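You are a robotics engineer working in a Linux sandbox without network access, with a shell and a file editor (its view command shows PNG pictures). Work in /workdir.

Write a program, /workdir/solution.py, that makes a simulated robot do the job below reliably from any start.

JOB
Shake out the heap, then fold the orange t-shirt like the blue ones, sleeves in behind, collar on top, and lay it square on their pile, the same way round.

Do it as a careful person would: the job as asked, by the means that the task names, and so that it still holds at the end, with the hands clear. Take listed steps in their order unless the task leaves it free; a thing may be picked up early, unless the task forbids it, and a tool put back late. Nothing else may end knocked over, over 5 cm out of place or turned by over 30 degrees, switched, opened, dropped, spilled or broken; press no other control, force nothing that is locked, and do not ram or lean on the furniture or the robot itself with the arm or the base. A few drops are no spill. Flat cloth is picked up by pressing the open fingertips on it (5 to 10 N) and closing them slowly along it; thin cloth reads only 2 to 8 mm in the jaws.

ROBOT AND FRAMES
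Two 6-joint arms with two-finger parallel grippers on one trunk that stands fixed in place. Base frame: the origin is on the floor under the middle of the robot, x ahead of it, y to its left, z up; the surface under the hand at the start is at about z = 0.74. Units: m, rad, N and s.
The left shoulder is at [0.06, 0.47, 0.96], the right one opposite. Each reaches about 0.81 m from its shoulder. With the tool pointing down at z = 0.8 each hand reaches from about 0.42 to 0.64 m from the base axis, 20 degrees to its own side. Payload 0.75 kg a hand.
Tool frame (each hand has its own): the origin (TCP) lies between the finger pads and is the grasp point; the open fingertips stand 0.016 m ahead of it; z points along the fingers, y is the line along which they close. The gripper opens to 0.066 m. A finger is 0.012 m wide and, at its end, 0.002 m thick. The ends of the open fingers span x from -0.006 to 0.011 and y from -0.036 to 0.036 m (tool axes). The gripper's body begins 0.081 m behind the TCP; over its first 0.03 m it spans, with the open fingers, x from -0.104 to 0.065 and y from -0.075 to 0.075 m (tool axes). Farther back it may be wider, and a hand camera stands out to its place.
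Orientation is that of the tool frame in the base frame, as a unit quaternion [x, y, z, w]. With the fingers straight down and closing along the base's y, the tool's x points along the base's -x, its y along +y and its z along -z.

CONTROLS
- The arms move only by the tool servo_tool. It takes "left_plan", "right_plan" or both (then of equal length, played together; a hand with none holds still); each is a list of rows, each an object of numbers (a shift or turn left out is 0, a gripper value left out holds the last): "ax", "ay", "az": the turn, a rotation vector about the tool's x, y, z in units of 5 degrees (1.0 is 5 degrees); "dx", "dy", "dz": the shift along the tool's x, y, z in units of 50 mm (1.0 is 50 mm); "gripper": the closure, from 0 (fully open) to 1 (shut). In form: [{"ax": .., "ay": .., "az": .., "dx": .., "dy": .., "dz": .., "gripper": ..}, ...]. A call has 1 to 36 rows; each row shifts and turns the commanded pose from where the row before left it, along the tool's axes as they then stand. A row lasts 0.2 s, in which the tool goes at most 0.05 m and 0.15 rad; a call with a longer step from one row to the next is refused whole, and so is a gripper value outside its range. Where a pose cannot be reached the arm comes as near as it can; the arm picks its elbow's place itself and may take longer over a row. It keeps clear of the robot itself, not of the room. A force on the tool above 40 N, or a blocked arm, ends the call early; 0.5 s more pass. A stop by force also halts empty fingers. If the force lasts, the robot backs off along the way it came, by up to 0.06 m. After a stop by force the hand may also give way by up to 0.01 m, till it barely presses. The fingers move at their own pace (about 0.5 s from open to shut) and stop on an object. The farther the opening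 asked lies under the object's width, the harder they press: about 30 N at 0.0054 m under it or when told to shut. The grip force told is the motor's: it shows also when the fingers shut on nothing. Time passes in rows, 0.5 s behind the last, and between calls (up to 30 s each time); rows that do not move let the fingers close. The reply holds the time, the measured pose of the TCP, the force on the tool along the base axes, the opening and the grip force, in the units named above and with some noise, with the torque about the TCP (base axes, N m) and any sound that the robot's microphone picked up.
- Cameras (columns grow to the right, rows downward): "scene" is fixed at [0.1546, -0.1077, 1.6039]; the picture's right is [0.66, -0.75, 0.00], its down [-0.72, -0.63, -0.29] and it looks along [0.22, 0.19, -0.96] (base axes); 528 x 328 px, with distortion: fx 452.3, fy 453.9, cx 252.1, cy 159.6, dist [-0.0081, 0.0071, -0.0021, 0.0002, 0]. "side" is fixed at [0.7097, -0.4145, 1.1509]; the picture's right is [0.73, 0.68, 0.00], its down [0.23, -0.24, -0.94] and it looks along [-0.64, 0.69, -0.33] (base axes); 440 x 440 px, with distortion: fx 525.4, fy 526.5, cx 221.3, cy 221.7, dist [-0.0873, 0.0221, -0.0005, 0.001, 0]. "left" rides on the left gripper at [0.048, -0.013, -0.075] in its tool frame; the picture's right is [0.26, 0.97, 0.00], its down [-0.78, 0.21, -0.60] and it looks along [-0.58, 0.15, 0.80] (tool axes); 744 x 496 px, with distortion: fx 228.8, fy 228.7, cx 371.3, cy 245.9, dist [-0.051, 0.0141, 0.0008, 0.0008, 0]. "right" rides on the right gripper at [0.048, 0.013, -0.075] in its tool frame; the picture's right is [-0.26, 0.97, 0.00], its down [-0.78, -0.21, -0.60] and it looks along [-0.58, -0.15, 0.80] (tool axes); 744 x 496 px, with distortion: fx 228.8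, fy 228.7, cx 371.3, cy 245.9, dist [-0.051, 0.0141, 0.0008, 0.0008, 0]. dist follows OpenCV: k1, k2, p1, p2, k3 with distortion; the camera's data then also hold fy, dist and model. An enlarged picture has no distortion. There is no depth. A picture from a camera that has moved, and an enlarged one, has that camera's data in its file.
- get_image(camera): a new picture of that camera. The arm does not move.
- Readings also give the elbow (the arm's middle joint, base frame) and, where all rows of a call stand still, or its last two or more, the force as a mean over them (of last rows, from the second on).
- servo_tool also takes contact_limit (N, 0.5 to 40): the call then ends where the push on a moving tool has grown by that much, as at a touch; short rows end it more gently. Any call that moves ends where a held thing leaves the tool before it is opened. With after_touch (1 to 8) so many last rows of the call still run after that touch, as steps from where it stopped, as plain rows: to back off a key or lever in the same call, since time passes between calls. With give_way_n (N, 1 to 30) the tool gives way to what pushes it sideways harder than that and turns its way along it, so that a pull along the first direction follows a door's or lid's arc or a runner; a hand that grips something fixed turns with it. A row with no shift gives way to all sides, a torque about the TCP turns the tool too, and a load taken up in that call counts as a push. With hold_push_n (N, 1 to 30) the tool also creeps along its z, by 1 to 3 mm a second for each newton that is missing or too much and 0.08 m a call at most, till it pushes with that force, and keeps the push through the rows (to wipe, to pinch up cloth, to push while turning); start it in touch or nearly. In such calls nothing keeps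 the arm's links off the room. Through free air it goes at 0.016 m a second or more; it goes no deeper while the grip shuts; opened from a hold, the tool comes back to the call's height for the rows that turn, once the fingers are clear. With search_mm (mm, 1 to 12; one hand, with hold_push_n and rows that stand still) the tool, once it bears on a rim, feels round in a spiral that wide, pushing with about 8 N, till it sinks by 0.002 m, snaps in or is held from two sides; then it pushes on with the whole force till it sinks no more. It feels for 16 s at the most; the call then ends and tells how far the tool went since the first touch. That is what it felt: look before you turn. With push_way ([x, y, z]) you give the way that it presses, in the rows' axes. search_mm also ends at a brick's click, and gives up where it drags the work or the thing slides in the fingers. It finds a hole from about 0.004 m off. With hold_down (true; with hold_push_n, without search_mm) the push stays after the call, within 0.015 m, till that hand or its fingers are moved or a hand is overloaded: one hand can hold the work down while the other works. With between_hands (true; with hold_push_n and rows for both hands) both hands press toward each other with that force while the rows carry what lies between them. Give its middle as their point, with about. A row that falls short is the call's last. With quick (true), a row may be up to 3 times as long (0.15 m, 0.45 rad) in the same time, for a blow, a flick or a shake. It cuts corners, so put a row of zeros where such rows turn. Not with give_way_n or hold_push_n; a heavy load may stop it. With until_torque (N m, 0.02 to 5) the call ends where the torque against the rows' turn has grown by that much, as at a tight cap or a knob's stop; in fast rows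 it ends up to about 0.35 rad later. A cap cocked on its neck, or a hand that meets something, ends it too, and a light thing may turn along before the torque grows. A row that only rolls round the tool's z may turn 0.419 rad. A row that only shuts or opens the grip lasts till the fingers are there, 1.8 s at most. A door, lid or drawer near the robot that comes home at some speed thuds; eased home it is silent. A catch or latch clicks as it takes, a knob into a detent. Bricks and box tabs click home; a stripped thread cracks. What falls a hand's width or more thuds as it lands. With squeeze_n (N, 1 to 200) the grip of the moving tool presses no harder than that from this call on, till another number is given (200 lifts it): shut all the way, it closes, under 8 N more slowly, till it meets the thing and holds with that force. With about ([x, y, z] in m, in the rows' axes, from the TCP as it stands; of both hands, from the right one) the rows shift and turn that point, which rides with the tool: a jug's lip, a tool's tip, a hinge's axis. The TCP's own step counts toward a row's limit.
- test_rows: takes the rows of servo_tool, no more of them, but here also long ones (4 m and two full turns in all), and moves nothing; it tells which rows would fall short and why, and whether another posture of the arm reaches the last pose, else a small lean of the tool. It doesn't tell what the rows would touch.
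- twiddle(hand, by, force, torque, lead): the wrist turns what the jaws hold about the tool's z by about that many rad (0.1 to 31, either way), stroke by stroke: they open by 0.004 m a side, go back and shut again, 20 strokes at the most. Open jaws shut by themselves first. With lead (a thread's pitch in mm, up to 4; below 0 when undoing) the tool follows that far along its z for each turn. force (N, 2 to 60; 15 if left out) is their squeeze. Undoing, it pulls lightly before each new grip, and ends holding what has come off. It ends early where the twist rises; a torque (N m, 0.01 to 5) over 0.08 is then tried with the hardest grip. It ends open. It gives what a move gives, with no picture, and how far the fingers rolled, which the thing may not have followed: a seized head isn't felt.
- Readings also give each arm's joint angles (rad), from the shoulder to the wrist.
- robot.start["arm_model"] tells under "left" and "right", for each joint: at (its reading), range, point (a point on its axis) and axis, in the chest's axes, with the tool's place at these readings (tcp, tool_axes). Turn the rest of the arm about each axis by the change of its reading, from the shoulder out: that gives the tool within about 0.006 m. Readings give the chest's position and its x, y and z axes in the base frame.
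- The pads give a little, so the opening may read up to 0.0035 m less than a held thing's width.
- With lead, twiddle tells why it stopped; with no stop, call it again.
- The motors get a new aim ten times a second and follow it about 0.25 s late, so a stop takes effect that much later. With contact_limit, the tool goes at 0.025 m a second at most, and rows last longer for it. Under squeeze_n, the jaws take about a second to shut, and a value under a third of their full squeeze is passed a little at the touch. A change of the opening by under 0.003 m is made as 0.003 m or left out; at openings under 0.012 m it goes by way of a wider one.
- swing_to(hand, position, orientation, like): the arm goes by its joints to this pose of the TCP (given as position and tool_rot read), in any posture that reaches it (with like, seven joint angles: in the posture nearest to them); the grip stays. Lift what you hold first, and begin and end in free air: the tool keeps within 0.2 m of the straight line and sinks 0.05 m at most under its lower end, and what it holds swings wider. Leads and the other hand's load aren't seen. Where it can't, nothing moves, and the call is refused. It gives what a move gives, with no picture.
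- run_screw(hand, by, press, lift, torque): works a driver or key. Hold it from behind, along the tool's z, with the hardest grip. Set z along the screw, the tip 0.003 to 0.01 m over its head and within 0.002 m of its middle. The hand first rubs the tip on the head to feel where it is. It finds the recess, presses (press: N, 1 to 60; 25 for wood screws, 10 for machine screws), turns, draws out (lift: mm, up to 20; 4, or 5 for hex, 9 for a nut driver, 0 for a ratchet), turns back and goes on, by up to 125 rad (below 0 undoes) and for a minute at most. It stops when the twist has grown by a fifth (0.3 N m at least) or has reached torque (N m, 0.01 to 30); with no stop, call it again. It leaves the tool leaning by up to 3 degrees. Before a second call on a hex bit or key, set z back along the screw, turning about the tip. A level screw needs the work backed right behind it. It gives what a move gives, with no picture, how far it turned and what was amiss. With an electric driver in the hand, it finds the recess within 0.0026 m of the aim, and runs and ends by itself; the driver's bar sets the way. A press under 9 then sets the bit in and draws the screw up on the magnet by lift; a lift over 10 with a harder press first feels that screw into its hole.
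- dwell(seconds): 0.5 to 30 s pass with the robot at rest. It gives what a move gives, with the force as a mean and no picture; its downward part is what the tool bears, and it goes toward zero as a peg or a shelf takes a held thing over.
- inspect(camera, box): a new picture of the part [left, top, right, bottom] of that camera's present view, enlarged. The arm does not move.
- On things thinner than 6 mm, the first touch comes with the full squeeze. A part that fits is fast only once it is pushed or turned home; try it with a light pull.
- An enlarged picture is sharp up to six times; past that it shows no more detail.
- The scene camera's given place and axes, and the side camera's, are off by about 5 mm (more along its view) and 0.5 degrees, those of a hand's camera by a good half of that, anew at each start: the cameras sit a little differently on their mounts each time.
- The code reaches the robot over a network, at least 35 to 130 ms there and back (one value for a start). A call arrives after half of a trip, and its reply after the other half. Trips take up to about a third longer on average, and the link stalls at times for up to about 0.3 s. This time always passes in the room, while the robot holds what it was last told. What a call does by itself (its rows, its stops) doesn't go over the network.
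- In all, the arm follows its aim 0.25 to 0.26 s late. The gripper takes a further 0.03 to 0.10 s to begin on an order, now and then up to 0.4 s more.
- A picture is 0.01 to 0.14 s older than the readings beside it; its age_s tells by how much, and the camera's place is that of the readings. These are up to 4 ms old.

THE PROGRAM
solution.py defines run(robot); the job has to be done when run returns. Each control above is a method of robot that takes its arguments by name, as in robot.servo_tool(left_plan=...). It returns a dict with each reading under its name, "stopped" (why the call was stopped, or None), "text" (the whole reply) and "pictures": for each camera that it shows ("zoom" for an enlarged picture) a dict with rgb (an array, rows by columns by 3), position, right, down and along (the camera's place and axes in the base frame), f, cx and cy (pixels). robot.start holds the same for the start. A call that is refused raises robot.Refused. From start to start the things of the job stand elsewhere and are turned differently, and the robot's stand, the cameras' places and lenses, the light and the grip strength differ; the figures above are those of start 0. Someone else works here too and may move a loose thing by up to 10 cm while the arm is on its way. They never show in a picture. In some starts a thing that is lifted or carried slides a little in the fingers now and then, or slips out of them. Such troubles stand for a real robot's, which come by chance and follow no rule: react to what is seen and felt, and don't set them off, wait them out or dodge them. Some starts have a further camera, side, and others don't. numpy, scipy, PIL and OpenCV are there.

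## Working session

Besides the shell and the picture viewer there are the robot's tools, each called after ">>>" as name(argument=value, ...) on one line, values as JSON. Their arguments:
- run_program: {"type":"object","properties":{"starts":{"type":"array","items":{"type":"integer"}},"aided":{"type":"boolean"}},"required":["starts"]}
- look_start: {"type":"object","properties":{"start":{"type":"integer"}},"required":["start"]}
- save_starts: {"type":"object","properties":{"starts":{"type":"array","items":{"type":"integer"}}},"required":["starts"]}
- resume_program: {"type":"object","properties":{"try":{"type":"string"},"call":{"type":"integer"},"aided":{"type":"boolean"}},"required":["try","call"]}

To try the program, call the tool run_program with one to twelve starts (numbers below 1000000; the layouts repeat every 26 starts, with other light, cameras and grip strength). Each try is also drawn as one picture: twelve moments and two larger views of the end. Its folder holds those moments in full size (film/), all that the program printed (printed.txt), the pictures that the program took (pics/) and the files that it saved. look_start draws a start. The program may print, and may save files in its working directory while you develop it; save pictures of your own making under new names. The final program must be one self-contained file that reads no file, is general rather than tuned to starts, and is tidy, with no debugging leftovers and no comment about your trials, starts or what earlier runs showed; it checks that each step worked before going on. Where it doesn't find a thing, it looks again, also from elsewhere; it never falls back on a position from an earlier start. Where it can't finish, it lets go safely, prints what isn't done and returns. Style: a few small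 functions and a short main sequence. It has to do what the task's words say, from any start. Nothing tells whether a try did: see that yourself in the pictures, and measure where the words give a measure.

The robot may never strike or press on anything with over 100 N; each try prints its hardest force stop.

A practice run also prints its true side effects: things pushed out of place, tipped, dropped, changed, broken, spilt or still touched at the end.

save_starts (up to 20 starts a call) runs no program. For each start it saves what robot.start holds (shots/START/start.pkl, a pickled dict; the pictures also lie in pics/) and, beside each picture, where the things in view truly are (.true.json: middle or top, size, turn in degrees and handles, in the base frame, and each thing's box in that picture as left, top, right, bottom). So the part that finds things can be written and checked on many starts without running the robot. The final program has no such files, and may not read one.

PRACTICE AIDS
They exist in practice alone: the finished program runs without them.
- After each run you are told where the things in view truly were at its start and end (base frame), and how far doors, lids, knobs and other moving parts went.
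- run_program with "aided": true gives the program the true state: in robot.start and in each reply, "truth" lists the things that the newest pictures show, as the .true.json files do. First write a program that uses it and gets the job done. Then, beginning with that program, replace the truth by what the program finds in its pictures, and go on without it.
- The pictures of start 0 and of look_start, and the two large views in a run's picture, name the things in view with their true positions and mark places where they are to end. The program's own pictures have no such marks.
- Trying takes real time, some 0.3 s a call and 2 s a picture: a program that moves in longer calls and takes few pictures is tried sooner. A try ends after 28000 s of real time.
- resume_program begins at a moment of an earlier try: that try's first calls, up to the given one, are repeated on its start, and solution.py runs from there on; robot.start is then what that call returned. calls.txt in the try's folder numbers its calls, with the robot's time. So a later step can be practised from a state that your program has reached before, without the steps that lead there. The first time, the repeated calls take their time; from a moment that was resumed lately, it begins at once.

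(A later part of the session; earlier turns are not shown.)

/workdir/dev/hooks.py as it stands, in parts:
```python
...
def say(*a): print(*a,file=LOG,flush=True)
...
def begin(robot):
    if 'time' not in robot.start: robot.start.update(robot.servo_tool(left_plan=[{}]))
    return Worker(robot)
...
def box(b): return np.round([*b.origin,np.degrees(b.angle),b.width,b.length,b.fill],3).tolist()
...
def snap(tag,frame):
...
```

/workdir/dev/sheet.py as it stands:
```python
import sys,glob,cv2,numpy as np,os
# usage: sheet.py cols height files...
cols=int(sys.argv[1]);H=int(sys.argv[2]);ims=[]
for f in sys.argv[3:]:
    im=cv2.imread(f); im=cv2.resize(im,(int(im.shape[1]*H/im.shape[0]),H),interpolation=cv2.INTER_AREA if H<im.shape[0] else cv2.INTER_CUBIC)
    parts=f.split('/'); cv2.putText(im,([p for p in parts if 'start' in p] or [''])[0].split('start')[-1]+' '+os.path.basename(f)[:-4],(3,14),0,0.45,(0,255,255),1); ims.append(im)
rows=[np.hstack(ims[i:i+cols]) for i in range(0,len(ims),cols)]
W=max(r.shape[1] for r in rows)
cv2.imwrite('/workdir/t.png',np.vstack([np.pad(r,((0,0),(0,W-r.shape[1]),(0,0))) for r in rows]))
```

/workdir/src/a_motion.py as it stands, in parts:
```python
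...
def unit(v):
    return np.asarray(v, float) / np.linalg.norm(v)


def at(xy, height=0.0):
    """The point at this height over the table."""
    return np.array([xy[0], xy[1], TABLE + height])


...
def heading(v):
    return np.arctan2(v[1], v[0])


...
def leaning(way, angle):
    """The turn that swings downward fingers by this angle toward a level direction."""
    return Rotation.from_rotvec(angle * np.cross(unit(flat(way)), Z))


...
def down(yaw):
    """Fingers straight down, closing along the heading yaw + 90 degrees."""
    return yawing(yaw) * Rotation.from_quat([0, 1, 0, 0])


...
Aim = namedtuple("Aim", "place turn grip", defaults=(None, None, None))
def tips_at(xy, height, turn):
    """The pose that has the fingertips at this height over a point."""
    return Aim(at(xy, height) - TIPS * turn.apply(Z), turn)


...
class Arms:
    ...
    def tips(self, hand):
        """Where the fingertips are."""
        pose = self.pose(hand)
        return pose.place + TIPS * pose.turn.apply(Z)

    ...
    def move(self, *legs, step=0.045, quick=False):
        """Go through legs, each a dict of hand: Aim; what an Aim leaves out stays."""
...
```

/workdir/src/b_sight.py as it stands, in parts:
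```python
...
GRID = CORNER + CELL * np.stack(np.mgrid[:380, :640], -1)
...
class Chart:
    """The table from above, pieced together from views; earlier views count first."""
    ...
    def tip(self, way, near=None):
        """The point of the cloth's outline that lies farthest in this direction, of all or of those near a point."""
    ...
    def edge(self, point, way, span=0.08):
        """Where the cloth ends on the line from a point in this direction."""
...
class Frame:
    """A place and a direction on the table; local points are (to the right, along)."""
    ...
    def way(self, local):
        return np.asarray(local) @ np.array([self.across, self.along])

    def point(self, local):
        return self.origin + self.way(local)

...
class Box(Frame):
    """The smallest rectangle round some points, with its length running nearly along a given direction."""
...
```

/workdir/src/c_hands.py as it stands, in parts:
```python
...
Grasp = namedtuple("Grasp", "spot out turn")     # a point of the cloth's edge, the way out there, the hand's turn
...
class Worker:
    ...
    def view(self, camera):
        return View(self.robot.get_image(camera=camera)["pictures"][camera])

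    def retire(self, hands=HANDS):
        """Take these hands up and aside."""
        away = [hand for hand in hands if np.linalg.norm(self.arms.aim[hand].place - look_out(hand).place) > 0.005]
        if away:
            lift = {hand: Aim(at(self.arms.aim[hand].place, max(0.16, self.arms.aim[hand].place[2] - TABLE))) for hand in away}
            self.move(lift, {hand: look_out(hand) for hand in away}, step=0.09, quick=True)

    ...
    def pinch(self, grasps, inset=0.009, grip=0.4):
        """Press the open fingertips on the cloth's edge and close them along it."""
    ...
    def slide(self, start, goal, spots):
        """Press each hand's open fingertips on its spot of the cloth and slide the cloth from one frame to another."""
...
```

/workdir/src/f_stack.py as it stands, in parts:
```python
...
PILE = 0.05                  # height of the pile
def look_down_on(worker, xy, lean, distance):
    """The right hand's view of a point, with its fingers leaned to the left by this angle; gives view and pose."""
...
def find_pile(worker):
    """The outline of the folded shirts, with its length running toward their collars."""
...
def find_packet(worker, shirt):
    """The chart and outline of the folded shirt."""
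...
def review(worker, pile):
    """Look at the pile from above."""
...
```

View /workdir/t.png

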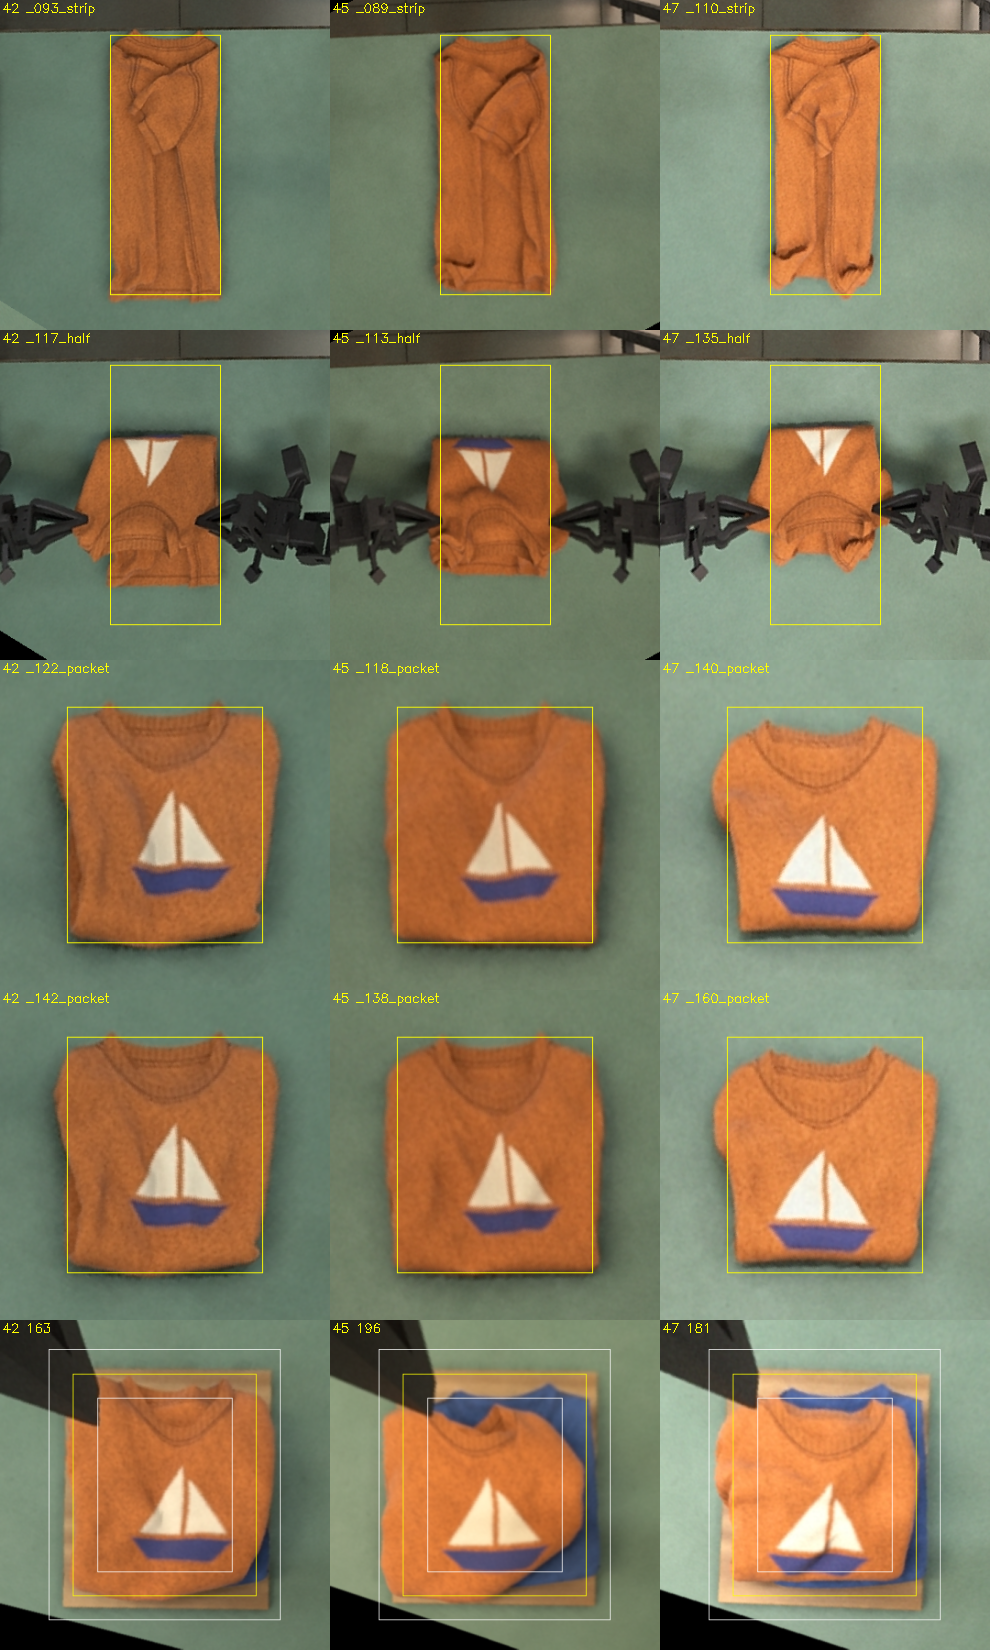

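```bash
cd /workdir; for s in 44 45 46 47; do echo == $s; grep -B7 -A1 '!!' runs/052_start$s/log.txt | grep -E 'scoop|skim|touch|!!' | sed -E 's/ o=[0-9.]*//g' | cut -c1-200 | head -${N:-20}; done
```

```text
== 44
91 [scoop<fold_across] t=133.6 l:[0.282, 0.052, 0.894] e=[2, -2, 6] F=[1.3, -1.7, 3.6] r:[0.283, -0.181, 0.896] e=[1, 1, 8] F=[1.3, 0.4, 2.7] 
92 [scoop<fold_across] t=134.8 l:[0.283, 0.053, 0.817] e=[3, -2, 4] F=[0.2, 1.6, 4.3] r:[0.282, -0.182, 0.818] e=[1, 0, 5] F=[-2.2, -1.4, 4.4] 
95 [scoop<fold_across] t=137.0 l:[0.281, 0.03, 0.786] e=[4, 1, 14] F=[0.0, 1.5, 2.5] r:[0.282, -0.178, 0.776] e=[1, 0, 6] F=[-1.4, -1.5, -0.3] !! stopped in row 5 (left hand): the force on the tool pa
100 [scoop<fold_across] t=143.2 l:[0.28, 0.056, 0.892] e=[0, 1, 4] F=[0.2, 0.6, 3.0] r:[0.283, -0.181, 0.891] e=[1, 0, 3] F=[2.2, 0.5, 3.3] 
101 [scoop<fold_across] t=144.3 l:[0.28, 0.056, 0.815] e=[0, 1, 2] F=[-1.2, 0.9, 3.4] r:[0.281, -0.183, 0.816] e=[-1, -1, 3] F=[-1.6, -1.4, 3.7] 
104 [scoop<fold_across] t=146.2 l:[0.283, 0.029, 0.785] e=[3, 3, 13] F=[-10.2, 24.3, 28.8] r:[0.282, -0.181, 0.775] e=[-1, -3, 3] F=[-3.7, -5.1, 10.7] 
105 [touch<scoop] t=147.0 r:[0.282, -0.181, 0.775] e=[-1, -4, 6] F=[-7.8, -12.0, 20.1] 
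106 [scoop<fold_across] t=147.8 l:[0.283, 0.029, 0.785] e=[2, 2, 1] F=[-1.9, 4.4, 3.5] r:[0.282, -0.181, 0.775] e=[-1, -3, 1] F=[-4.7, -7.2, 5.4] 
107 [skim<scoop] t=149.1 l:[0.28, 0.014, 0.786] e=[0, 3, 1] F=[0.9, -1.3, -1.5] r:[0.287, -0.173, 0.776] e=[5, -11, 1] F=[2.4, 3.2, -2.2] !! stopped in row 1 (right hand): the force on the tool passed
112 [scoop<fold_across] t=155.1 l:[0.28, 0.054, 0.896] e=[0, -1, 8] F=[0.8, -0.9, 3.7] r:[0.283, -0.184, 0.892] e=[1, -2, 4] F=[0.2, 0.6, 3.4] 
113 [scoop<fold_across] t=156.5 l:[0.28, 0.055, 0.817] e=[0, 0, 4] F=[-0.4, 1.8, 3.5] r:[0.282, -0.186, 0.813] e=[0, -4, 0] F=[-1.2, -1.3, 3.7] 
116 [scoop<fold_across] t=158.7 l:[0.282, 0.03, 0.786] e=[2, 3, 14] F=[-0.9, 1.2, 1.7] r:[0.281, -0.179, 0.776] e=[-1, -5, 1] F=[1.8, 2.1, -6.4] !! stopped in row 5 (left hand): the force on the tool 
== 45
142 [scoop<stack] t=187.6 r:[0.423, -0.23, 0.774] e=[-2, 7, 5] F=[-5.6, -1.3, 3.9] 
143 [touch<scoop] t=188.3 r:[0.424, -0.23, 0.773] e=[-1, 7, 7] F=[-7.4, -3.8, 10.8] 
144 [touch<scoop] t=189.1 r:[0.424, -0.23, 0.772] e=[-1, 7, 11] F=[-9.6, -5.5, 15.5] 
145 [scoop<stack] t=189.9 r:[0.424, -0.23, 0.772] e=[-1, 7, 4] F=[-2.8, -1.0, 3.3] 
146 [skim<scoop] t=190.7 r:[0.427, -0.228, 0.773] e=[2, -5, 4] F=[-4.9, -4.6, 2.1] 
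147 [skim<scoop] t=191.5 r:[0.425, -0.205, 0.773] e=[0, 2, 5] F=[-5.3, -4.1, 8.1] 
148 [skim<scoop] t=192.2 r:[0.431, -0.198, 0.773] e=[6, -6, 5] F=[-5.7, -6.3, 5.8] 
149 [skim<scoop] t=193.3 r:[0.43, -0.185, 0.773] e=[4, -8, 5] F=[1.6, 2.2, -1.1] !! stopped in row 1 (right hand): the force on the tool passed its limit at 40 N (the readings are from after the stop)
== 46
95 [scoop<fold_across] t=136.6 l:[0.313, 0.046, 0.784] e=[4, -2, 15] F=[-9.3, 19.7, 26.2] r:[0.311, -0.183, 0.776] e=[2, 2, 5] F=[-5.9, -7.1, 13.4] 
96 [touch<scoop] t=137.4 r:[0.311, -0.183, 0.776] e=[2, 2, 8] F=[-7.7, -12.3, 19.1] 
97 [scoop<fold_across] t=138.1 l:[0.313, 0.045, 0.784] e=[4, -3, 5] F=[-0.8, 3.8, 5.9] r:[0.311, -0.183, 0.776] e=[2, 2, 2] F=[-2.6, -3.6, 0.1] 
98 [skim<scoop] t=138.9 l:[0.317, 0.037, 0.784] e=[8, 4, 5] F=[-4.2, 11.7, 9.1] r:[0.31, -0.168, 0.778] e=[0, 2, 3] F=[-4.2, -2.7, 4.8] 
99 [skim<scoop] t=139.7 l:[0.321, 0.025, 0.784] e=[12, 7, 5] F=[-4.2, 9.0, 5.4] r:[0.31, -0.154, 0.778] e=[1, 1, 3] F=[-3.3, -3.0, 3.9] 
100 [skim<scoop] t=140.4 l:[0.322, 0.008, 0.784] e=[13, 5, 6] F=[-2.6, 10.6, 6.5] r:[0.31, -0.139, 0.778] e=[1, 1, 3] F=[-3.8, -4.3, 3.9] 
101 [skim<scoop] t=141.5 l:[0.322, -0.004, 0.785] e=[13, 8, 6] F=[2.5, -3.7, 0.1] r:[0.311, -0.125, 0.777] e=[2, 0, 2] F=[1.1, 3.1, -1.8] !! stopped in row 1 (left hand): the force on the tool passed 
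110 [scoop<fold_across] t=150.4 l:[0.311, 0.046, 0.784] e=[4, 3, 13] F=[-9.0, 18.5, 23.7] r:[0.31, -0.182, 0.776] e=[-1, -4, 4] F=[-6.0, -7.9, 12.2] 
111 [touch<scoop] t=151.2 r:[0.31, -0.182, 0.776] e=[-1, -5, 8] F=[-9.8, -14.0, 22.6] 
112 [scoop<fold_across] t=151.9 l:[0.311, 0.046, 0.784] e=[4, 2, 3] F=[-1.3, 4.2, 5.2] r:[0.31, -0.182, 0.776] e=[-1, -4, 2] F=[-7.0, -7.9, 8.7] 
113 [skim<scoop] t=152.7 l:[0.316, 0.038, 0.784] e=[8, 10, 4] F=[-4.8, 14.7, 12.2] r:[0.315, -0.177, 0.776] e=[5, -14, 2] F=[-8.1, -14.9, 14.6] 
114 [skim<scoop] t=153.4 l:[0.319, 0.025, 0.784] e=[12, 11, 4] F=[-1.9, 21.5, 18.1] r:[0.311, -0.152, 0.777] e=[1, -4, 3] F=[-4.6, -3.2, 4.5] 
115 [skim<scoop] t=154.4 l:[0.319, 0.014, 0.784] e=[12, 15, 4] F=[2.5, -3.5, -1.5] r:[0.314, -0.143, 0.778] e=[3, -10, 3] F=[3.0, 2.7, -0.9] !! stopped in row 1 (left hand): the force on the tool pass
120 [scoop<fold_across] t=160.4 l:[0.309, 0.052, 0.894] e=[-2, 1, 7] F=[1.4, -0.4, 2.7] r:[0.308, -0.188, 0.894] e=[-3, -1, 6] F=[1.9, -0.8, 3.6] 
121 [scoop<fold_across] t=161.5 l:[0.31, 0.053, 0.816] e=[-2, 2, 3] F=[-1.9, 1.2, 3.3] r:[0.307, -0.19, 0.816] e=[-4, -3, 3] F=[-1.4, -1.0, 4.4] 
124 [scoop<fold_across] t=163.1 l:[0.317, 0.048, 0.784] e=[4, 4, 11] F=[-8.7, 16.1, 21.9] r:[0.313, -0.182, 0.776] e=[-3, -4, 4] F=[-6.3, -7.2, 12.4] 
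125 [touch<scoop] t=163.9 r:[0.313, -0.182, 0.776] e=[-2, -5, 8] F=[-9.1, -13.3, 22.4] 
126 [scoop<fold_across] t=164.6 l:[0.317, 0.047, 0.784] e=[4, 3, 1] F=[-0.9, 3.5, 2.4] r:[0.313, -0.182, 0.776] e=[-3, -4, 1] F=[-4.8, -5.8, 4.4] 
127 [skim<scoop] t=165.7 l:[0.318, 0.039, 0.785] e=[5, 10, 2] F=[2.0, -2.9, -0.4] r:[0.316, -0.178, 0.777] e=[1, -15, 2] F=[2.3, 2.2, -0.9] !! stopped in row 1 (right hand): the force on the tool pass
== 47
88 [scoop<fold_across] t=136.6 l:[0.301, 0.045, 0.899] e=[-2, -3, 11] F=[0.3, -1.9, 3.0] r:[0.31, -0.183, 0.895] e=[4, 4, 7] F=[2.8, 0.1, 2.4] 
89 [scoop<fold_across] t=137.8 l:[0.304, 0.046, 0.82] e=[1, -2, 7] F=[-1.6, -0.2, 3.1] r:[0.308, -0.184, 0.818] e=[1, 3, 5] F=[-3.2, -1.6, 2.8] 
92 [scoop<fold_across] t=139.8 l:[0.309, 0.036, 0.786] e=[7, -2, 18] F=[-8.6, 22.3, 29.7] r:[0.308, -0.178, 0.78] e=[3, -3, 10] F=[-10.4, -14.2, 26.2] 
93 [scoop<fold_across] t=140.7 l:[0.309, 0.035, 0.786] e=[7, -2, 5] F=[-0.1, 2.6, 2.9] r:[0.308, -0.178, 0.781] e=[3, -2, 4] F=[-4.3, -6.1, 6.2] 
94 [skim<scoop] t=141.5 l:[0.313, 0.027, 0.787] e=[10, 5, 6] F=[-2.4, 6.3, 2.6] r:[0.313, -0.171, 0.781] e=[8, -10, 4] F=[-6.9, -15.8, 15.5] 
95 [skim<scoop] t=142.6 l:[0.316, 0.016, 0.786] e=[13, 8, 6] F=[2.3, -4.7, -1.8] r:[0.316, -0.162, 0.782] e=[12, -17, 4] F=[2.8, 2.1, -0.9] !! stopped in row 1 (right hand): the force on the tool pass
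100 [scoop<fold_across] t=148.7 l:[0.302, 0.053, 0.896] e=[-1, 5, 8] F=[0.5, -1.2, 3.1] r:[0.307, -0.193, 0.888] e=[1, -6, 1] F=[0.6, 0.5, 4.4] 
101 [scoop<fold_across] t=149.9 l:[0.303, 0.054, 0.815] e=[0, 6, 2] F=[-2.6, 3.3, 3.6] r:[0.305, -0.193, 0.814] e=[-1, -6, 1] F=[-3.5, -0.8, 4.3] 
104 [scoop<fold_across] t=151.9 l:[0.308, 0.03, 0.786] e=[4, 4, 14] F=[-6.6, 18.0, 23.8] r:[0.307, -0.173, 0.781] e=[0, -6, 6] F=[-7.2, -12.0, 19.4] 
105 [scoop<fold_across] t=152.7 l:[0.307, 0.03, 0.786] e=[4, 3, 1] F=[1.1, -0.6, -1.3] r:[0.307, -0.172, 0.781] e=[-1, -6, -1] F=[-2.4, -2.1, 0.1] 
106 [skim<scoop] t=153.8 l:[0.305, 0.016, 0.788] e=[1, 5, 2] F=[1.6, -2.3, -0.3] r:[0.311, -0.164, 0.782] e=[4, -13, 0] F=[2.9, 2.0, -0.4] !! stopped in row 1 (right hand): the force on the tool passe
```

```bash
cd /workdir; for f in e1 e3 e5 e7 e9 e12 e14; do echo "## $f"; head -14 dev/$f.py | cut -c1-170; done
```

```text
## e1
import numpy as np, time
from scipy.spatial.transform import Rotation as Rot
def pose(r,h): return np.array(r[h+'_position']), Rot.from_quat(r[h+'_tool_rot'])
def rows(p0,R0,p1,R1,n,g=None):
    out=[];p=p0.copy();R=R0
    rv=(R0.inv()*R1).as_rotvec()
    for k in range(1,n+1):
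        pk=p0+(p1-p0)*k/n; Rk=R0*Rot.from_rotvec(rv*k/n)
        d=R.inv().apply(pk-p)/0.05; a=(R.inv()*Rk).as_rotvec()/np.radians(5)
        row=dict(zip(('dx','dy','dz','ax','ay','az'),map(float,[*d,*a])))
        if g is not None: row['gripper']=g
        out.append(row);p=pk;R=Rk
    return out
DOWN=Rot.from_quat([0,1,0,0])
## e3
OTHER={'left':'right','right':'left'}
def best_yaw(h,p,yaw):
    # closing line is the same for yaw+pi
    ref=radial(h,p)*0.5
    return (yaw-ref+np.pi/2)%np.pi-np.pi/2+ref
def pinch(b,h,xy,yaw,g=0.4):
    p=np.array([*xy[:2],TABLE+0.016]); yaw=best_yaw(h,p,yaw)
    R=lean(h,p+[0,0,0.06],yaw,t0=6)
    b.go({h:(p+[0,0,0.08],R,g)},{h:(p+[0,0,0.0],R,g),'step':0.03},tag='down')
    b.go({h:(p+[0,0,-0.002],R,0.55)},{h:(None,None,0.7)},{h:(p,None,0.85)},{h:(p+[0,0,0.002],None,1.0)},{h:(p+[0,0,0.004],None,1.0)},tag='shut')
def park(h): 
    p=np.array([0.33,0.40*SIDE[h],1.05]); return (p,orient(0),0.4)
def hang_and_trail(b,h,y0):
    s=SIDE[h]; top=np.array([0.40,y0,1.36]); R=lean(h,top,radial(h,top),t0=70)
## e5
def run(robot):
    b=Bot0(robot); tee=b.tee
    c=np.array(tee['centre']); oc=np.array(tee['own_corners'])
    for h,k in(('right',1),('left',0)):
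        d=unit([1,-SIDE[h]]); pinch(b,h,oc[k][:2]+0.025*d,np.arctan2(d[1],d[0]))
    both_lay(b,far=False,w0=0.11)
    robot.inspect(camera='scene',box=[50,0,450,250])
## e7
def run(robot):
    b=Bot0(robot)
    oc=np.array(b.tee['own_corners'])
    pinch2(b,{'right':(oc[0][:2]+[0.018,-0.018],0.0,0)},push=6)
    b.go(key({'right':b.cmd['right'][0]+0.06*Z},{'right':b.cmd['right'][1]}),key({'right':np.array([0.38,-0.05,0.93])},{'right':orient(0.6)}),key({'right':np.array([0.48,
    b.pic('scene'); say(b.tee); oc=np.array(b.tee['own_corners'])
    pinch2(b,{'left':(oc[1][:2]+[0.018,0.015],0.0,0)},push=0)
    b.go(key({'left':b.cmd['left'][0]+0.08*Z,'right':np.array([0.5,-0.2,0.95])},{h:b.cmd[h][1] for h in HANDS}))
    hem_lay(b,0.25); let_go(b,HANDS); clear(b)
## e9
def run(robot):
    b=Bot0(robot); o,u,v=shirt_frame(b); oc=np.array(b.tee['own_corners'])[:,:2]
    W=0.092
    for own,kh,sl in(('right',1,np.array([0.552,-0.205])),('left',0,np.array([0.535,0.185]))):
        s=SIDE[own]; oth=OTHER[own]
        hem=oc[kh]+0.025*v-s*0.013*u
        pinch2(b,{own:(sl,az(v),0),oth:(hem,az(v),0)})
        mir=lambda p: p+2*(s*W-(p-o)@u)*u
        fold_arc(b,{own:mir(sl),oth:mir(hem)},lift=0.85,zend=TABLE+0.03)
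        b.pic('scene')
        up_out(b,HANDS); clear(b)
    oc=np.array(b.tee['own_corners'])[:,:2]
    P={h:o+0.02*v+SIDE[h]*0.07*u for h in HANDS}
    say(P)
## e12
def run(robot):
    b=Bot0(robot); h='right'
    e=np.array([0.455,0.0]); g=0.25; out=0.012
    for t in np.radians(np.arange(0,40,3)):
        R=orient(np.pi/2,t,np.pi/2)
        p=P3(e,TABLE+tip_drop(R))+[0.033*(1-g)+0.001-out,0,0]-R.apply([0,0,0.016])*[1,1,0]
        if margin(h,p,R)>0.012: break
    say('tilt',t)
    b.go({h:(p+0.09*Z,R,g)},{h:(p+0.035*Z,None,None),'step':0.03},tag='hover'); b.pic(h)
    E=(p-b.pose(h)[0])*[1,1,0]
    b.go({h:(p+E-0.003*Z,None,None),'n':3},tag='press'); b.pic(h); shut(b,[h],g); b.pic(h)
    R1=orient(np.pi/2)
    b.go({h:(p+[0.05,-0.02,0.10],None,None),'step':0.03},{h:([0.52,-0.10,1.0],near_R(h,[0.52,-0.1,1.0],R1),None),'step':0.035},{h:([0.45,-0.2,1.05],R1,None)},tag='lift')
    b.pic('side'); b.pic('scene'); say(b.tee)
## e14
def run(robot):
    b=Bot0(robot)
    pinch2(b,{'right':((0.545,0.03),1.3,0),'left':((0.397,0.221),0.5,0)})
    D={h:orient(-0.3*SIDE[h]) for h in HANDS}
    def pts(x,z,w): return {h:np.array([x,SIDE[h]*w,z]) for h in HANDS}
    b.go(key({h:b.cmd[h][0]+0.08*Z for h in HANDS},{h:b.cmd[h][1] for h in HANDS}),key(pts(0.45,1.2,0.105),D),tag='hang')
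    w=spread(b,lambda w:pts(0.45,1.2,w),0.12,0.2)/2-0.004
    b.pic('side')
    b.go(key(pts(0.70,1.19,w),D),key(pts(0.66,1.08,w),D),key(pts(0.45,0.85,w),D),key(pts(0.30,0.775,w),D),tag='lay')
    let_go(b,HANDS); clear(b)
    o,u,v=shirt_frame(b); W=0.0945
    for h in HANDS:
        s=SIDE[h]; uu=u*np.sign(u[1])*s
        oc=np.array(b.tee['own_corners'])[:2,:2]; c=oc[np.argmax(oc@uu)]
```

```bash
cd /workdir; ls runs/052_start42/pics/*.png | xargs -n1 basename | tr '\n' ' '; P=runs/052_start42/pics; python3 dev/sheet.py 2 480 $P/124_left.png $P/125_right.png $P/177_right.png runs/052_start39/pics/088_left.png; ls runs/052_start*/pics/000_side.png
```

```text
000_left.png 000_right.png 000_scene.png 000_side.png 002_scene.png 003_scene.png 006_left.png 015_scene.png 018_right.png 031_scene.png 034_left.png 052_scene.png 053_left.png 056_left.png 072_scene.png 078_scene.png 085_scene.png 088_left.png 089_right.png 093_scene.png 095_scene.png 100_scene.png 108_scene.png 109_right.png 110_left.png 113_left.png 114_right.png 124_left.png 125_right.png 136_scene.png 142_scene.png 145_right.png 146_scene.png 149_right.png 152_right.png 155_right.png 163_scene.png 166_right.png 177_right.png 186_right.png 189_right.png runs/052_start39/pics/000_side.png
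runs/052_start40/pics/000_side.png
runs/052_start41/pics/000_side.png
runs/052_start42/pics/000_side.png
runs/052_start44/pics/000_side.png
runs/052_start45/pics/000_side.png
runs/052_start46/pics/000_side.png
runs/052_start47/pics/000_side.png
runs/052_start48/pics/000_side.png
runs/052_start49/pics/000_side.png
runs/052_start50/pics/000_side.png
runs/052_start51/pics/000_side.png
```

View /workdir/t.png

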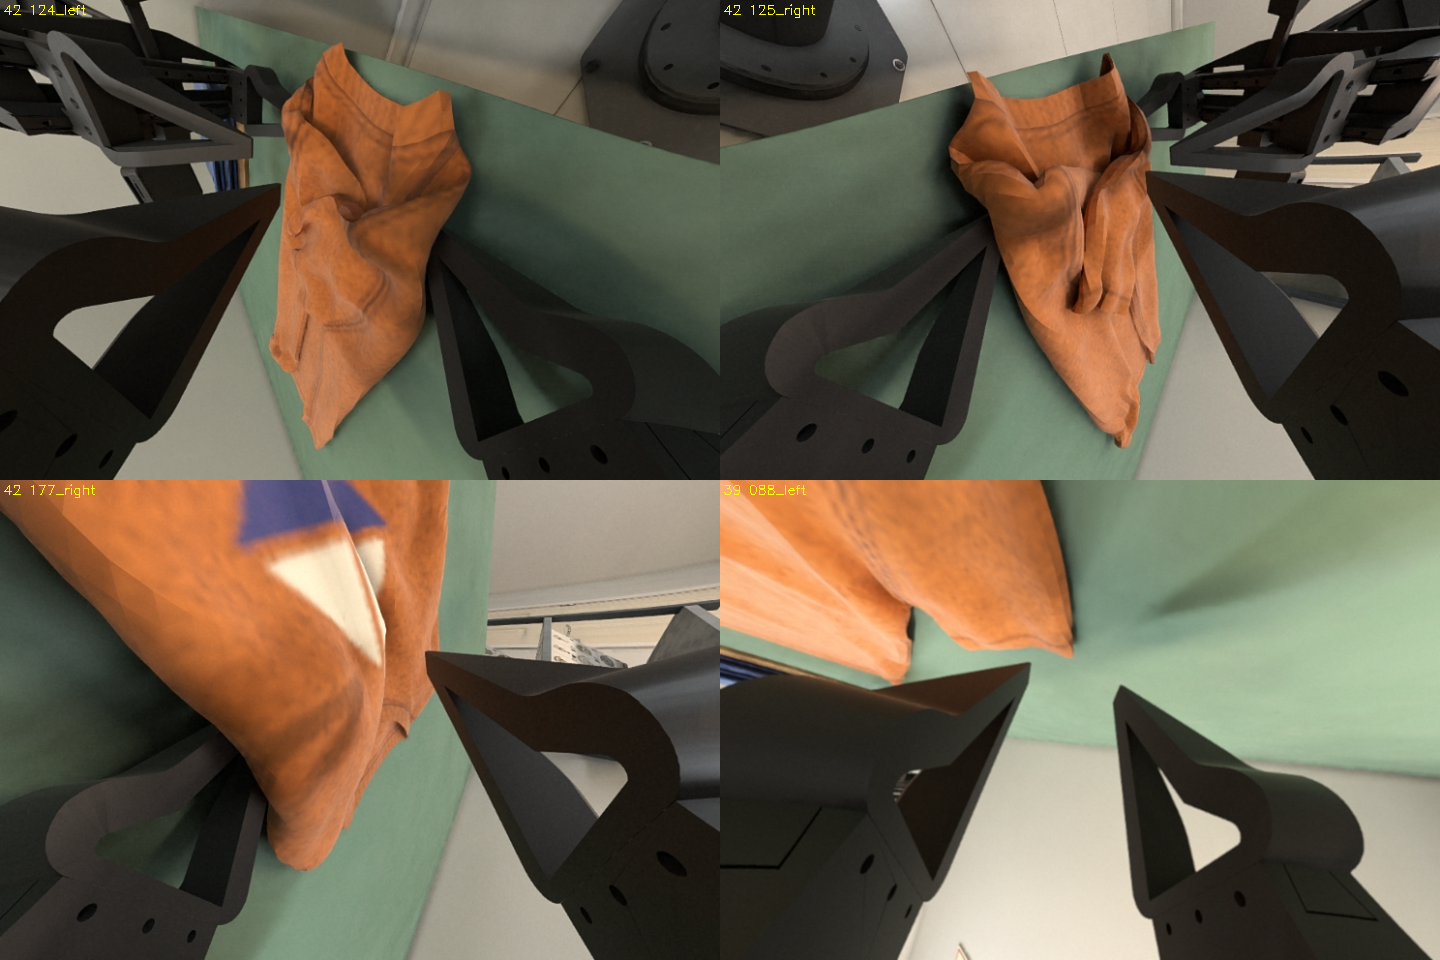

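```bash
cd /workdir; ls old old/v049; grep -h -A1 '^def ' old/f_stack*.py | grep -v '^--' | cut -c1-160; cat dev/p4.py dev/c1.py; grep -l -i 'crease' dev/*.py; tail -5 runs/052_start42/printed.txt | cut -c1-600; python3 - <<E
import json,glob
f=sorted(glob.glob('/workdir/runs/052_start42/pics/*true*'))
print(f[-3:])
E
```

```text
old:
a_motion.py
b_sight.py
c_hands.py
d_open.py
e_fold.py
e_fold_pinch.py
f_stack.py
v049

old/v049:
a_motion.py
b_sight.py
c_hands.py
d_open.py
e_fold.py
f_stack.py
def look_down_on(worker, xy, lean, distance):
    """The right hand's view of a point, with its fingers leaned to the left by this angle; gives view and pose."""
def find_pile(worker):
    """The outline of the folded shirts, with its length running toward their collars."""
def stack(worker, chart, pile):
    """Take the folded shirt by the middle of its right edge and draw it over the pile."""
def run(robot):
    w=begin(robot); w.near_edge=0.195; worker=w
    chart, packet = find_packet(worker, Frame([0,0],0))
    pile=find_pile(w); say('PILE',box(pile))
    spot = chart.edge(packet.point([packet.width / 2, 0]), packet.across)
    worker.scoop({"right": Grasp(spot, packet.across, scooping(-packet.across))},depth=0.052)
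    carry(worker,packet,pile)
    review(w,pile)
def carry(worker,packet,pile):
    start = pile.local(worker.arms.aim["right"].place[:2])
    end = packet.width / 2 - 0.03
    def leg(across, along, height, tilt=56):
        return {"right": Aim(at(pile.point([across, along]), height), scooping(-pile.across,tilt))}
    edge = -pile.width / 2
    worker.move(leg(start[0] + 0.02, start[1], 0.05, 45), leg(edge - 0.15, 0, 0.07, 38), leg(edge - 0.07, 0, 0.07, 38), step=0.022)
    worker.move(leg(edge - 0.02, 0, 0.11, 50), leg(edge + 0.02, 0, 0.12), step=0.022)
    worker.view('right')
    worker.move(leg(edge + 0.06, 0, 0.105), leg(edge + 0.09, 0, 0.082), step=0.022)
    worker.view('right')
    worker.move(leg(end + 0.015, 0, 0.072), leg(end, 0, 0.068), step=0.022)
    worker.check(["right"])
    worker.view('right')
    worker.slip_out({"right": pile.across})
[]
```

```bash
cd /workdir; for s in 39 40; do sed -E 's/ F=\[[^]]*\]//g' runs/052_start$s/log.txt | sed -n '/STEP fold_far/,+9p' | cut -c1-170 | head -10; done; sed -n '116,124p' runs/052_start45/calls.txt | cut -c1-100; grep -E '^11[5-9] |STEP stack' runs/052_start45/log.txt | cut -c1-100
```

```text
STEP fold_far_side 68 t=102
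69 [retire<survey] t=103.4 l:[0.439, 0.364, 1.141] e=[-1, 4, -9] o=66.0 r:[0.443, -0.362, 1.145] e=[3, -2, -5] o=66.0 
  survey: area 0.106 print False blind 0 cam {'left': [-1.1, -3.3, 1.7], 'right': [0.0, 0.0, 0.0]} real 750
  truth neck [-0.01   0.416] own [[0.129, 0.006], [-0.034, 0.008], [0.031, 0.347], [0.211, 0.307]] top 0.767
  ok: the shirt does not lie flat on its face 0.881
  ok: the near side is not folded straight 0.007 [-0.077 -0.086]
71 [pinch<fold_far_side] t=105.2 l:[0.6, 0.135, 0.87] e=[-2, 0, -2] o=40.0 r:[0.592, -0.23, 0.888] e=[-2, -5, 2] o=40.0 
72 [pinch<fold_far_side] t=106.4 l:[0.609, 0.123, 0.79] e=[-2, 1, -2] o=40.0 r:[0.598, -0.222, 0.807] e=[4, -3, 6] o=40.0 
TROUBLE the cloth's edge is not where it was seen
74 [let_go<release] t=107.5 l:[0.61, 0.122, 0.791] e=[-1, 0, -1] o=66.0 r:[0.596, -0.222, 0.802] e=[1, -4, 1] o=66.0 
STEP fold_far_side 69 t=104
70 [retire<survey] t=105.9 l:[0.444, 0.361, 1.144] e=[4, 1, -6] o=65.7 r:[0.44, -0.362, 1.144] e=[0, -3, -6] o=65.6 
  survey: area 0.105 print False blind 0 cam {'left': [-4.8, -1.8, 4.8], 'right': [0.0, 0.0, 0.0]} real 761
  truth neck [-0.006  0.421] own [[0.128, 0.004], [-0.038, 0.011], [0.051, 0.339], [0.221, 0.326]] top 0.775
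  ok: the shirt does not lie flat on its face 0.906
  ok: the near side is not folded straight 0.004 [-0.081 -0.082]
72 [pinch<fold_far_side] t=107.6 l:[0.605, 0.148, 0.878] e=[-2, -1, -1] o=39.7 r:[0.6, -0.225, 0.881] e=[-5, 0, -1] o=39.6 
73 [pinch<fold_far_side] t=108.8 l:[0.614, 0.142, 0.796] e=[-1, 2, -1] o=39.7 r:[0.609, -0.215, 0.805] e=[2, 0, 6] o=39.6 
TROUBLE the cloth's edge is not where it was seen
75 [let_go<release] t=109.9 l:[0.615, 0.141, 0.797] e=[0, 1, 0] o=65.7 r:[0.608, -0.214, 0.803] e=[2, 0, 4] o=65.6 
116 160.0 s servo_tool
117 163.2 s servo_tool
118 163.3 s get_image
119 165.0 s servo_tool
120 165.8 s servo_tool
121 165.8 s get_image
122 166.0 s get_image
123 167.2 s servo_tool
124 168.0 s servo_tool
115 [slip_out<fold_across] t=159.0 l:[0.594, 0.068, 0.763] e=[-3, -5, -15] o=26.5 F=[13.1, -6.9, -6.
116 [rise<slip_out] t=160.0 l:[0.594, 0.067, 0.843] e=[-3, -5, -15] o=26.5 F=[11.8, -6.1, -6.2] r:[0
STEP stack 116 t=160
117 [retire<survey] t=163.2 l:[0.444, 0.359, 1.141] e=[4, -1, -9] o=65.5 F=[0.9, -0.3, -3.6] r:[0.44
119 [look_down_on<find_pile] t=165.0 r:[0.414, -0.462, 1.112] e=[2, 1, -1] o=65.8 F=[4.6, -0.4, 4.2]
STEP stack 152 t=197
```

```bash
cd /workdir; cat > dev/r1.py <<'E'
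def watch(w):
    turn=leaning(-Y,1.15)*down(-np.pi/2)
    w.move({'left':Aim(np.array([0.45,0.0,0.95]),turn,0.0)},step=0.09,quick=True)
def run(robot):
    w=worker=begin(robot); w.near_edge=0.22
    chart, packet = find_packet(worker, Frame([0,0],0))
    pile=find_pile(w); say('PILE',box(pile))
    spot = chart.edge(packet.point([0,-packet.length/2]), -packet.along)
    base=lambda f,t: leaning(f.along,np.radians(t))*down(f.angle+np.pi/2)
    worker.pinch({'right':Grasp(spot,-packet.along,base(packet,12))},inset=0.014,grip=0.25)
    w.view('right')
    p=w.arms.tips('right')[:2]
    leg=lambda a,h,t: {'right':tips_at(p+a*packet.along,h,base(packet,t))}
    w.move(leg(0.02,0.06,10),leg(0.07,0.17,5),leg(0.12,0.30,0),step=0.03)
    w.view('side'); w.view('scene')
    leg=lambda a,h,t: {'right':tips_at(pile.point([0,a]),PILE+h,base(pile,t))}
    w.move(leg(0.14,0.26,0),step=0.04); watch(w); w.view('left')
    w.move(leg(0.125,0.21,0),leg(0.06,0.16,8),step=0.025); w.view('left')
    w.move(leg(-0.03,0.09,15),leg(-0.09,0.035,22),leg(-0.105,0.012,22),step=0.025); w.view('left')
    w.move({'right':Aim(grip=0.5)})
    w.move(leg(-0.125,0.03,22),leg(-0.135,0.1,22),step=0.025); w.view('left')
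    review(w,pile)
E
./mk dev/r1.py
```

```text
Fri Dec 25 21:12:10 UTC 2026
```

>>> resume_program(try="052_start45", call=118, aided=true)

```text
start 45: the program ran to its end; ended at 202 s after 41 calls; force stops 0; side effects: none; picture: runs/053_start45/film.png
truly, at the start (base frame, m): orange t-shirt middle [0.381, -0.089, 0.774], its own corners (two of the hem, then the upper outer ends) [[0.313, -0.076, 0.742], [0.368, -0.087, 0.741], [0.39, -0.187, 0.741], [0.339, 0.003, 0.745]], the middle of its top edge [0.47, -0.113, 0.742], 21% lying open; folded blue t-shirt middle [0.463, -0.508, 0.779], turned -89.0 degrees
truly, at the end (base frame, m): orange t-shirt middle [0.466, -0.505, 0.808], its own corners (two of the hem, then the upper outer ends) [[0.55, -0.477, 0.801], [0.51, -0.563, 0.793], [0.526, -0.578, 0.792], [0.516, -0.446, 0.797]], the middle of its top edge [0.555, -0.54, 0.798], 27% lying open; folded blue t-shirt middle [0.463, -0.508, 0.779], turned -89.0 degrees; folded blue t-shirt middle [0.473, -0.504, 0.758], turned -91.0 degrees; pile board middle [0.468, -0.503, 0.744], turned -90.0 degrees
```

```bash
cd /workdir; D=runs/053_start45; grep -E 'shut|END|TROUBLE|PILE|truth' $D/log.txt | cut -c1-150;  python3 dev/sheet.py 4 330 $(ls $D/pics/*.png | tail -10 | grep -v xx) $(ls $D/top*.png | tail -1)
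```

```text
  truth neck [-0.003  0.107] own [[-0.076, 0.059], [0.067, 0.047], [0.05, -0.017], [-0.047, -0.043]] top 0.782
PILE [0.448, -0.508, 1.432, 0.184, 0.219, 0.914]
20 [shut<pinch] t=179.6 r:[0.439, -0.056, 0.762] e=[5, 2, 15] o=4.4 F=[-2.6, -1.2, 9.4] 
END [0.441, -0.502, -0.971, 0.223, 0.244, 0.754] off [-0.006 -0.007]
```

View /workdir/t.png

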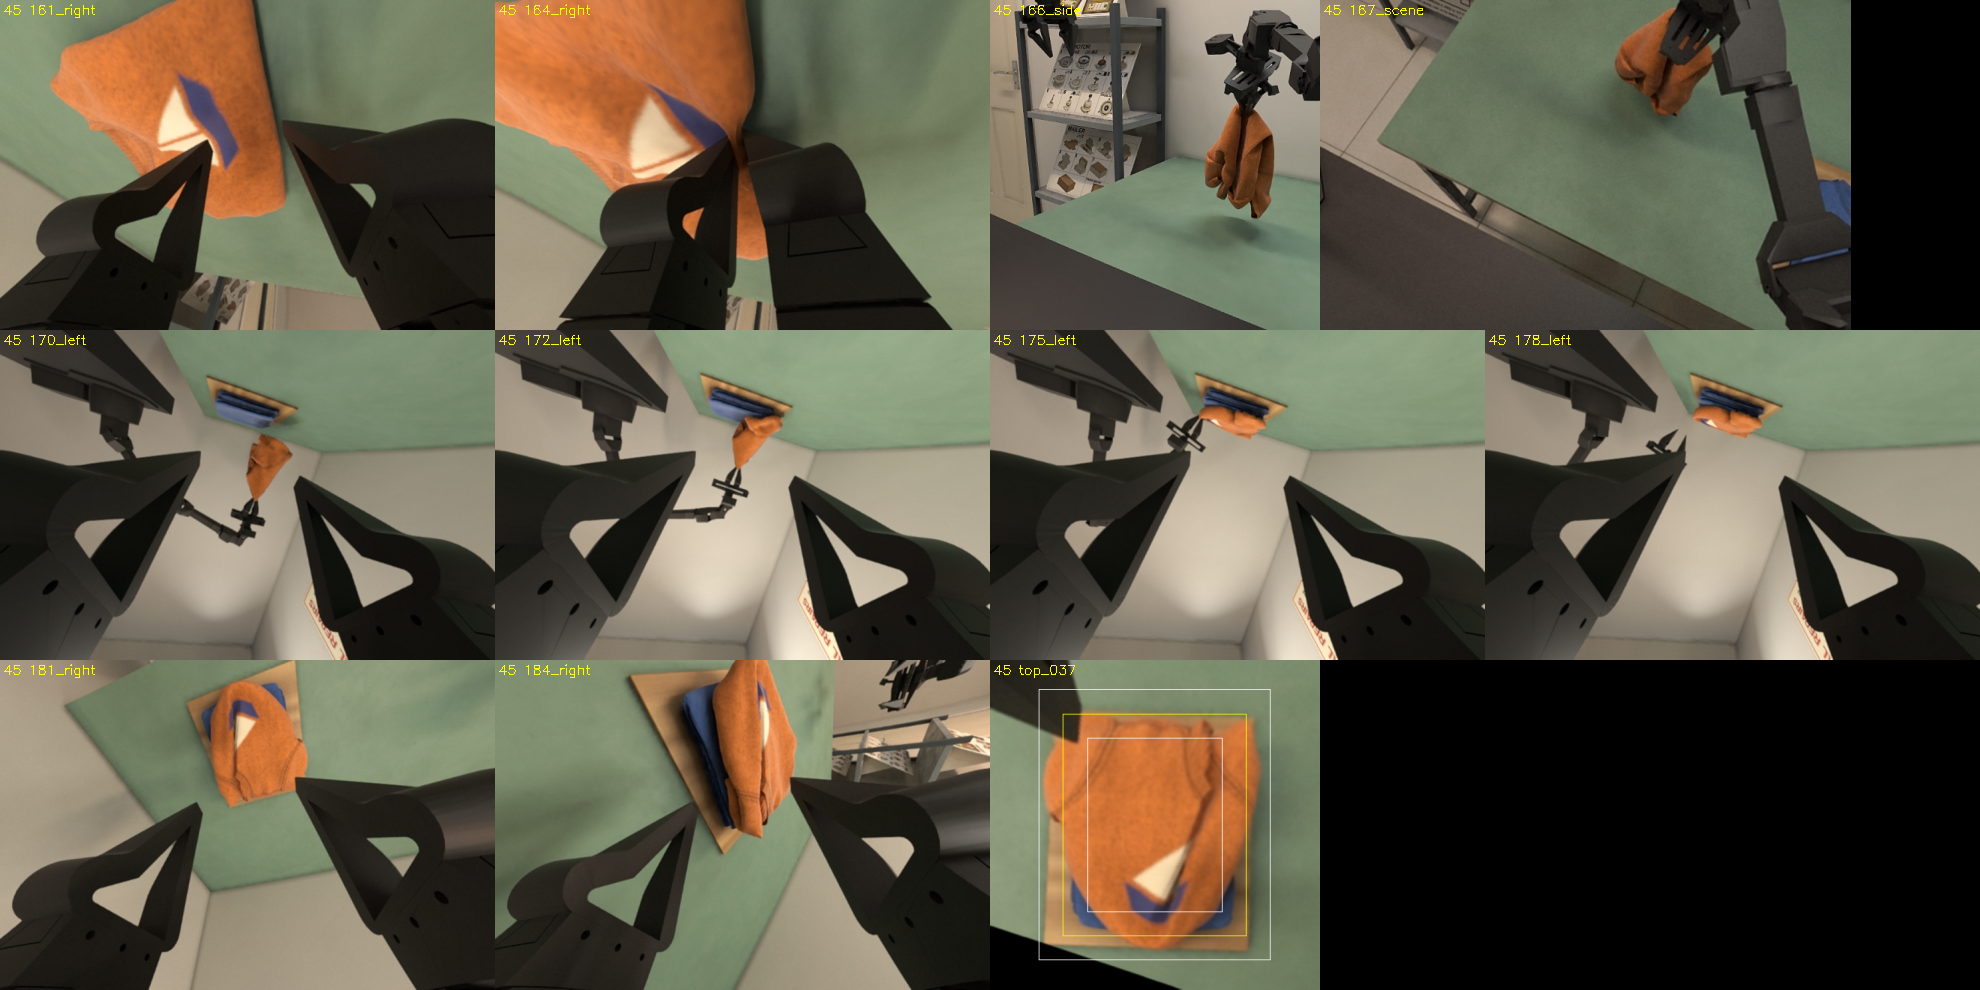

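```bash
cd /workdir; cat >> dev/hooks.py <<'E'
def watch(w,target):
    place=np.array([0.42,-0.02,1.13]); way=unit(at(target,0.03)-place)
    turn=leaning(way,np.arccos(-way[2]))*down(np.pi/2)
    w.move({'left':Aim(place,turn,0.0)},step=0.09,quick=True)
    w.eye=w.view('left')
def peek(w,xy,size=0.26,height=0.04):
    v=w.eye; s=v.axes@(at(xy,height)-v.place); c=v.lens[:2,2]+s[:2]/s[2]*v.lens[0,0]; r=size/s[2]*v.lens[0,0]
    w.robot.inspect(camera='left',box=[int(np.clip(k,0,m)) for k,m in zip([*(c-r),*(c+r)],(743,495,743,495))]); CALLS[0]+=1
E
cat > dev/r2.py <<'E'
def run(robot):
    w=worker=begin(robot); w.near_edge=0.22
    chart, packet = find_packet(worker, Frame([0,0],0))
    pile=find_pile(w); say('PILE',box(pile))
    goal=Frame(pile.point([-0.235,0.275]),pile.angle)
    w.slide(packet,goal,{'right':[0.01,-0.03]})
    w.retire(); chart=Chart([look_down_on(w,goal.point([0,-0.05]),0,0.3)[0]],0.01); packet=Box(GRID[chart.cloth],0); say(box(packet),goal.origin); snap('packet',packet)
    out=packet.way(unit([0.19,-0.22])); spot=chart.tip(out)
    base=lambda t: leaning(-out,np.radians(t))*down(heading(out)+np.pi/2)
    watch(w,pile.point([-0.1,0.1])); mid=pile.point([-0.08,0.1])
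    worker.pinch({'right':Grasp(spot,out,base(15))},inset=0.018,grip=0.25)
    peek(w,mid)
    p=w.arms.tips('right')[:2]; end=pile.point([0.0945,-0.1145])-0.012*out; n=np.linalg.norm(end-p); say('n',n)
    leg=lambda a,h,t: {'right':tips_at(p+a*(end-p)/n,h,base(t))}
    w.move(leg(0.0,0.04,15),leg(0.03,0.085,15),leg(0.12,0.085,20),step=0.025); peek(w,mid)
    w.move(leg(0.22,0.08,20),step=0.025); peek(w,mid)
    w.move(leg(n-0.03,0.07,20),leg(n,0.065,20),step=0.025); peek(w,mid)
    w.move({'right':Aim(grip=0.5)})
    w.move(leg(n+0.02,0.08,20),leg(n+0.03,0.15,20),step=0.025); peek(w,mid)
    review(w,pile)
E
./mk dev/r2.py; cat > ee <<'E'
#!/bin/bash
cd /workdir; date; D=$(ls -d runs/* | tail -1); grep -E "shut|END|TROUBLE|PILE|!!|^n |^\[|^>" $D/log.txt | sed -E 's/ F=\[[^]]*\]//g' | cut -c1-150; python3 dev/sheet.py ${2:-4} ${3:-330} $(ls $D/pics/*zoom*.png | tail -${1:-6}) $(ls $D/top*.png | tail -1) $(ls $D/pics/*.png | tail -1)
E
chmod +x ee
```

```text
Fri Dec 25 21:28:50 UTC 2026
```

>>> resume_program(try="052_start45", call=118, aided=true)

```text
start 45: the program ran to its end; ended at 212 s after 48 calls; force stops 0; side effects: none; picture: runs/054_start45/film.png
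truly, at the start (base frame, m): orange t-shirt middle [0.381, -0.089, 0.774], its own corners (two of the hem, then the upper outer ends) [[0.313, -0.076, 0.742], [0.368, -0.087, 0.741], [0.39, -0.187, 0.741], [0.339, 0.003, 0.745]], the middle of its top edge [0.47, -0.113, 0.742], 21% lying open; folded blue t-shirt middle [0.463, -0.508, 0.779], turned -89.0 degrees
truly, at the end (base frame, m): orange t-shirt middle [0.418, -0.492, 0.8], its own corners (two of the hem, then the upper outer ends) [[0.501, -0.418, 0.796], [0.485, -0.555, 0.797], [0.418, -0.544, 0.799], [0.396, -0.443, 0.8]], the middle of its top edge [0.543, -0.492, 0.791], 31% lying open; folded blue t-shirt middle [0.459, -0.514, 0.779], turned -85.0 degrees; folded blue t-shirt middle [0.472, -0.505, 0.758], turned -90.0 degrees; pile board middle [0.468, -0.503, 0.744], turned -90.0 degrees
```

```bash
cd /workdir; ./ee
```

```text
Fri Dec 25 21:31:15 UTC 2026
PILE [0.448, -0.508, 1.507, 0.184, 0.219, 0.913]
[0.73, -0.249, 3.122, 0.225, 0.238, 0.75] [ 0.71672713 -0.26576142]
31 [shut<pinch] t=196.0 r:[0.635, -0.356, 0.762] e=[12, 0, 21] o=3.4 
n 0.3824163938744932
END [0.416, -0.499, 0.0, 0.22, 0.23, 0.883] off [-0.01  -0.032]
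```

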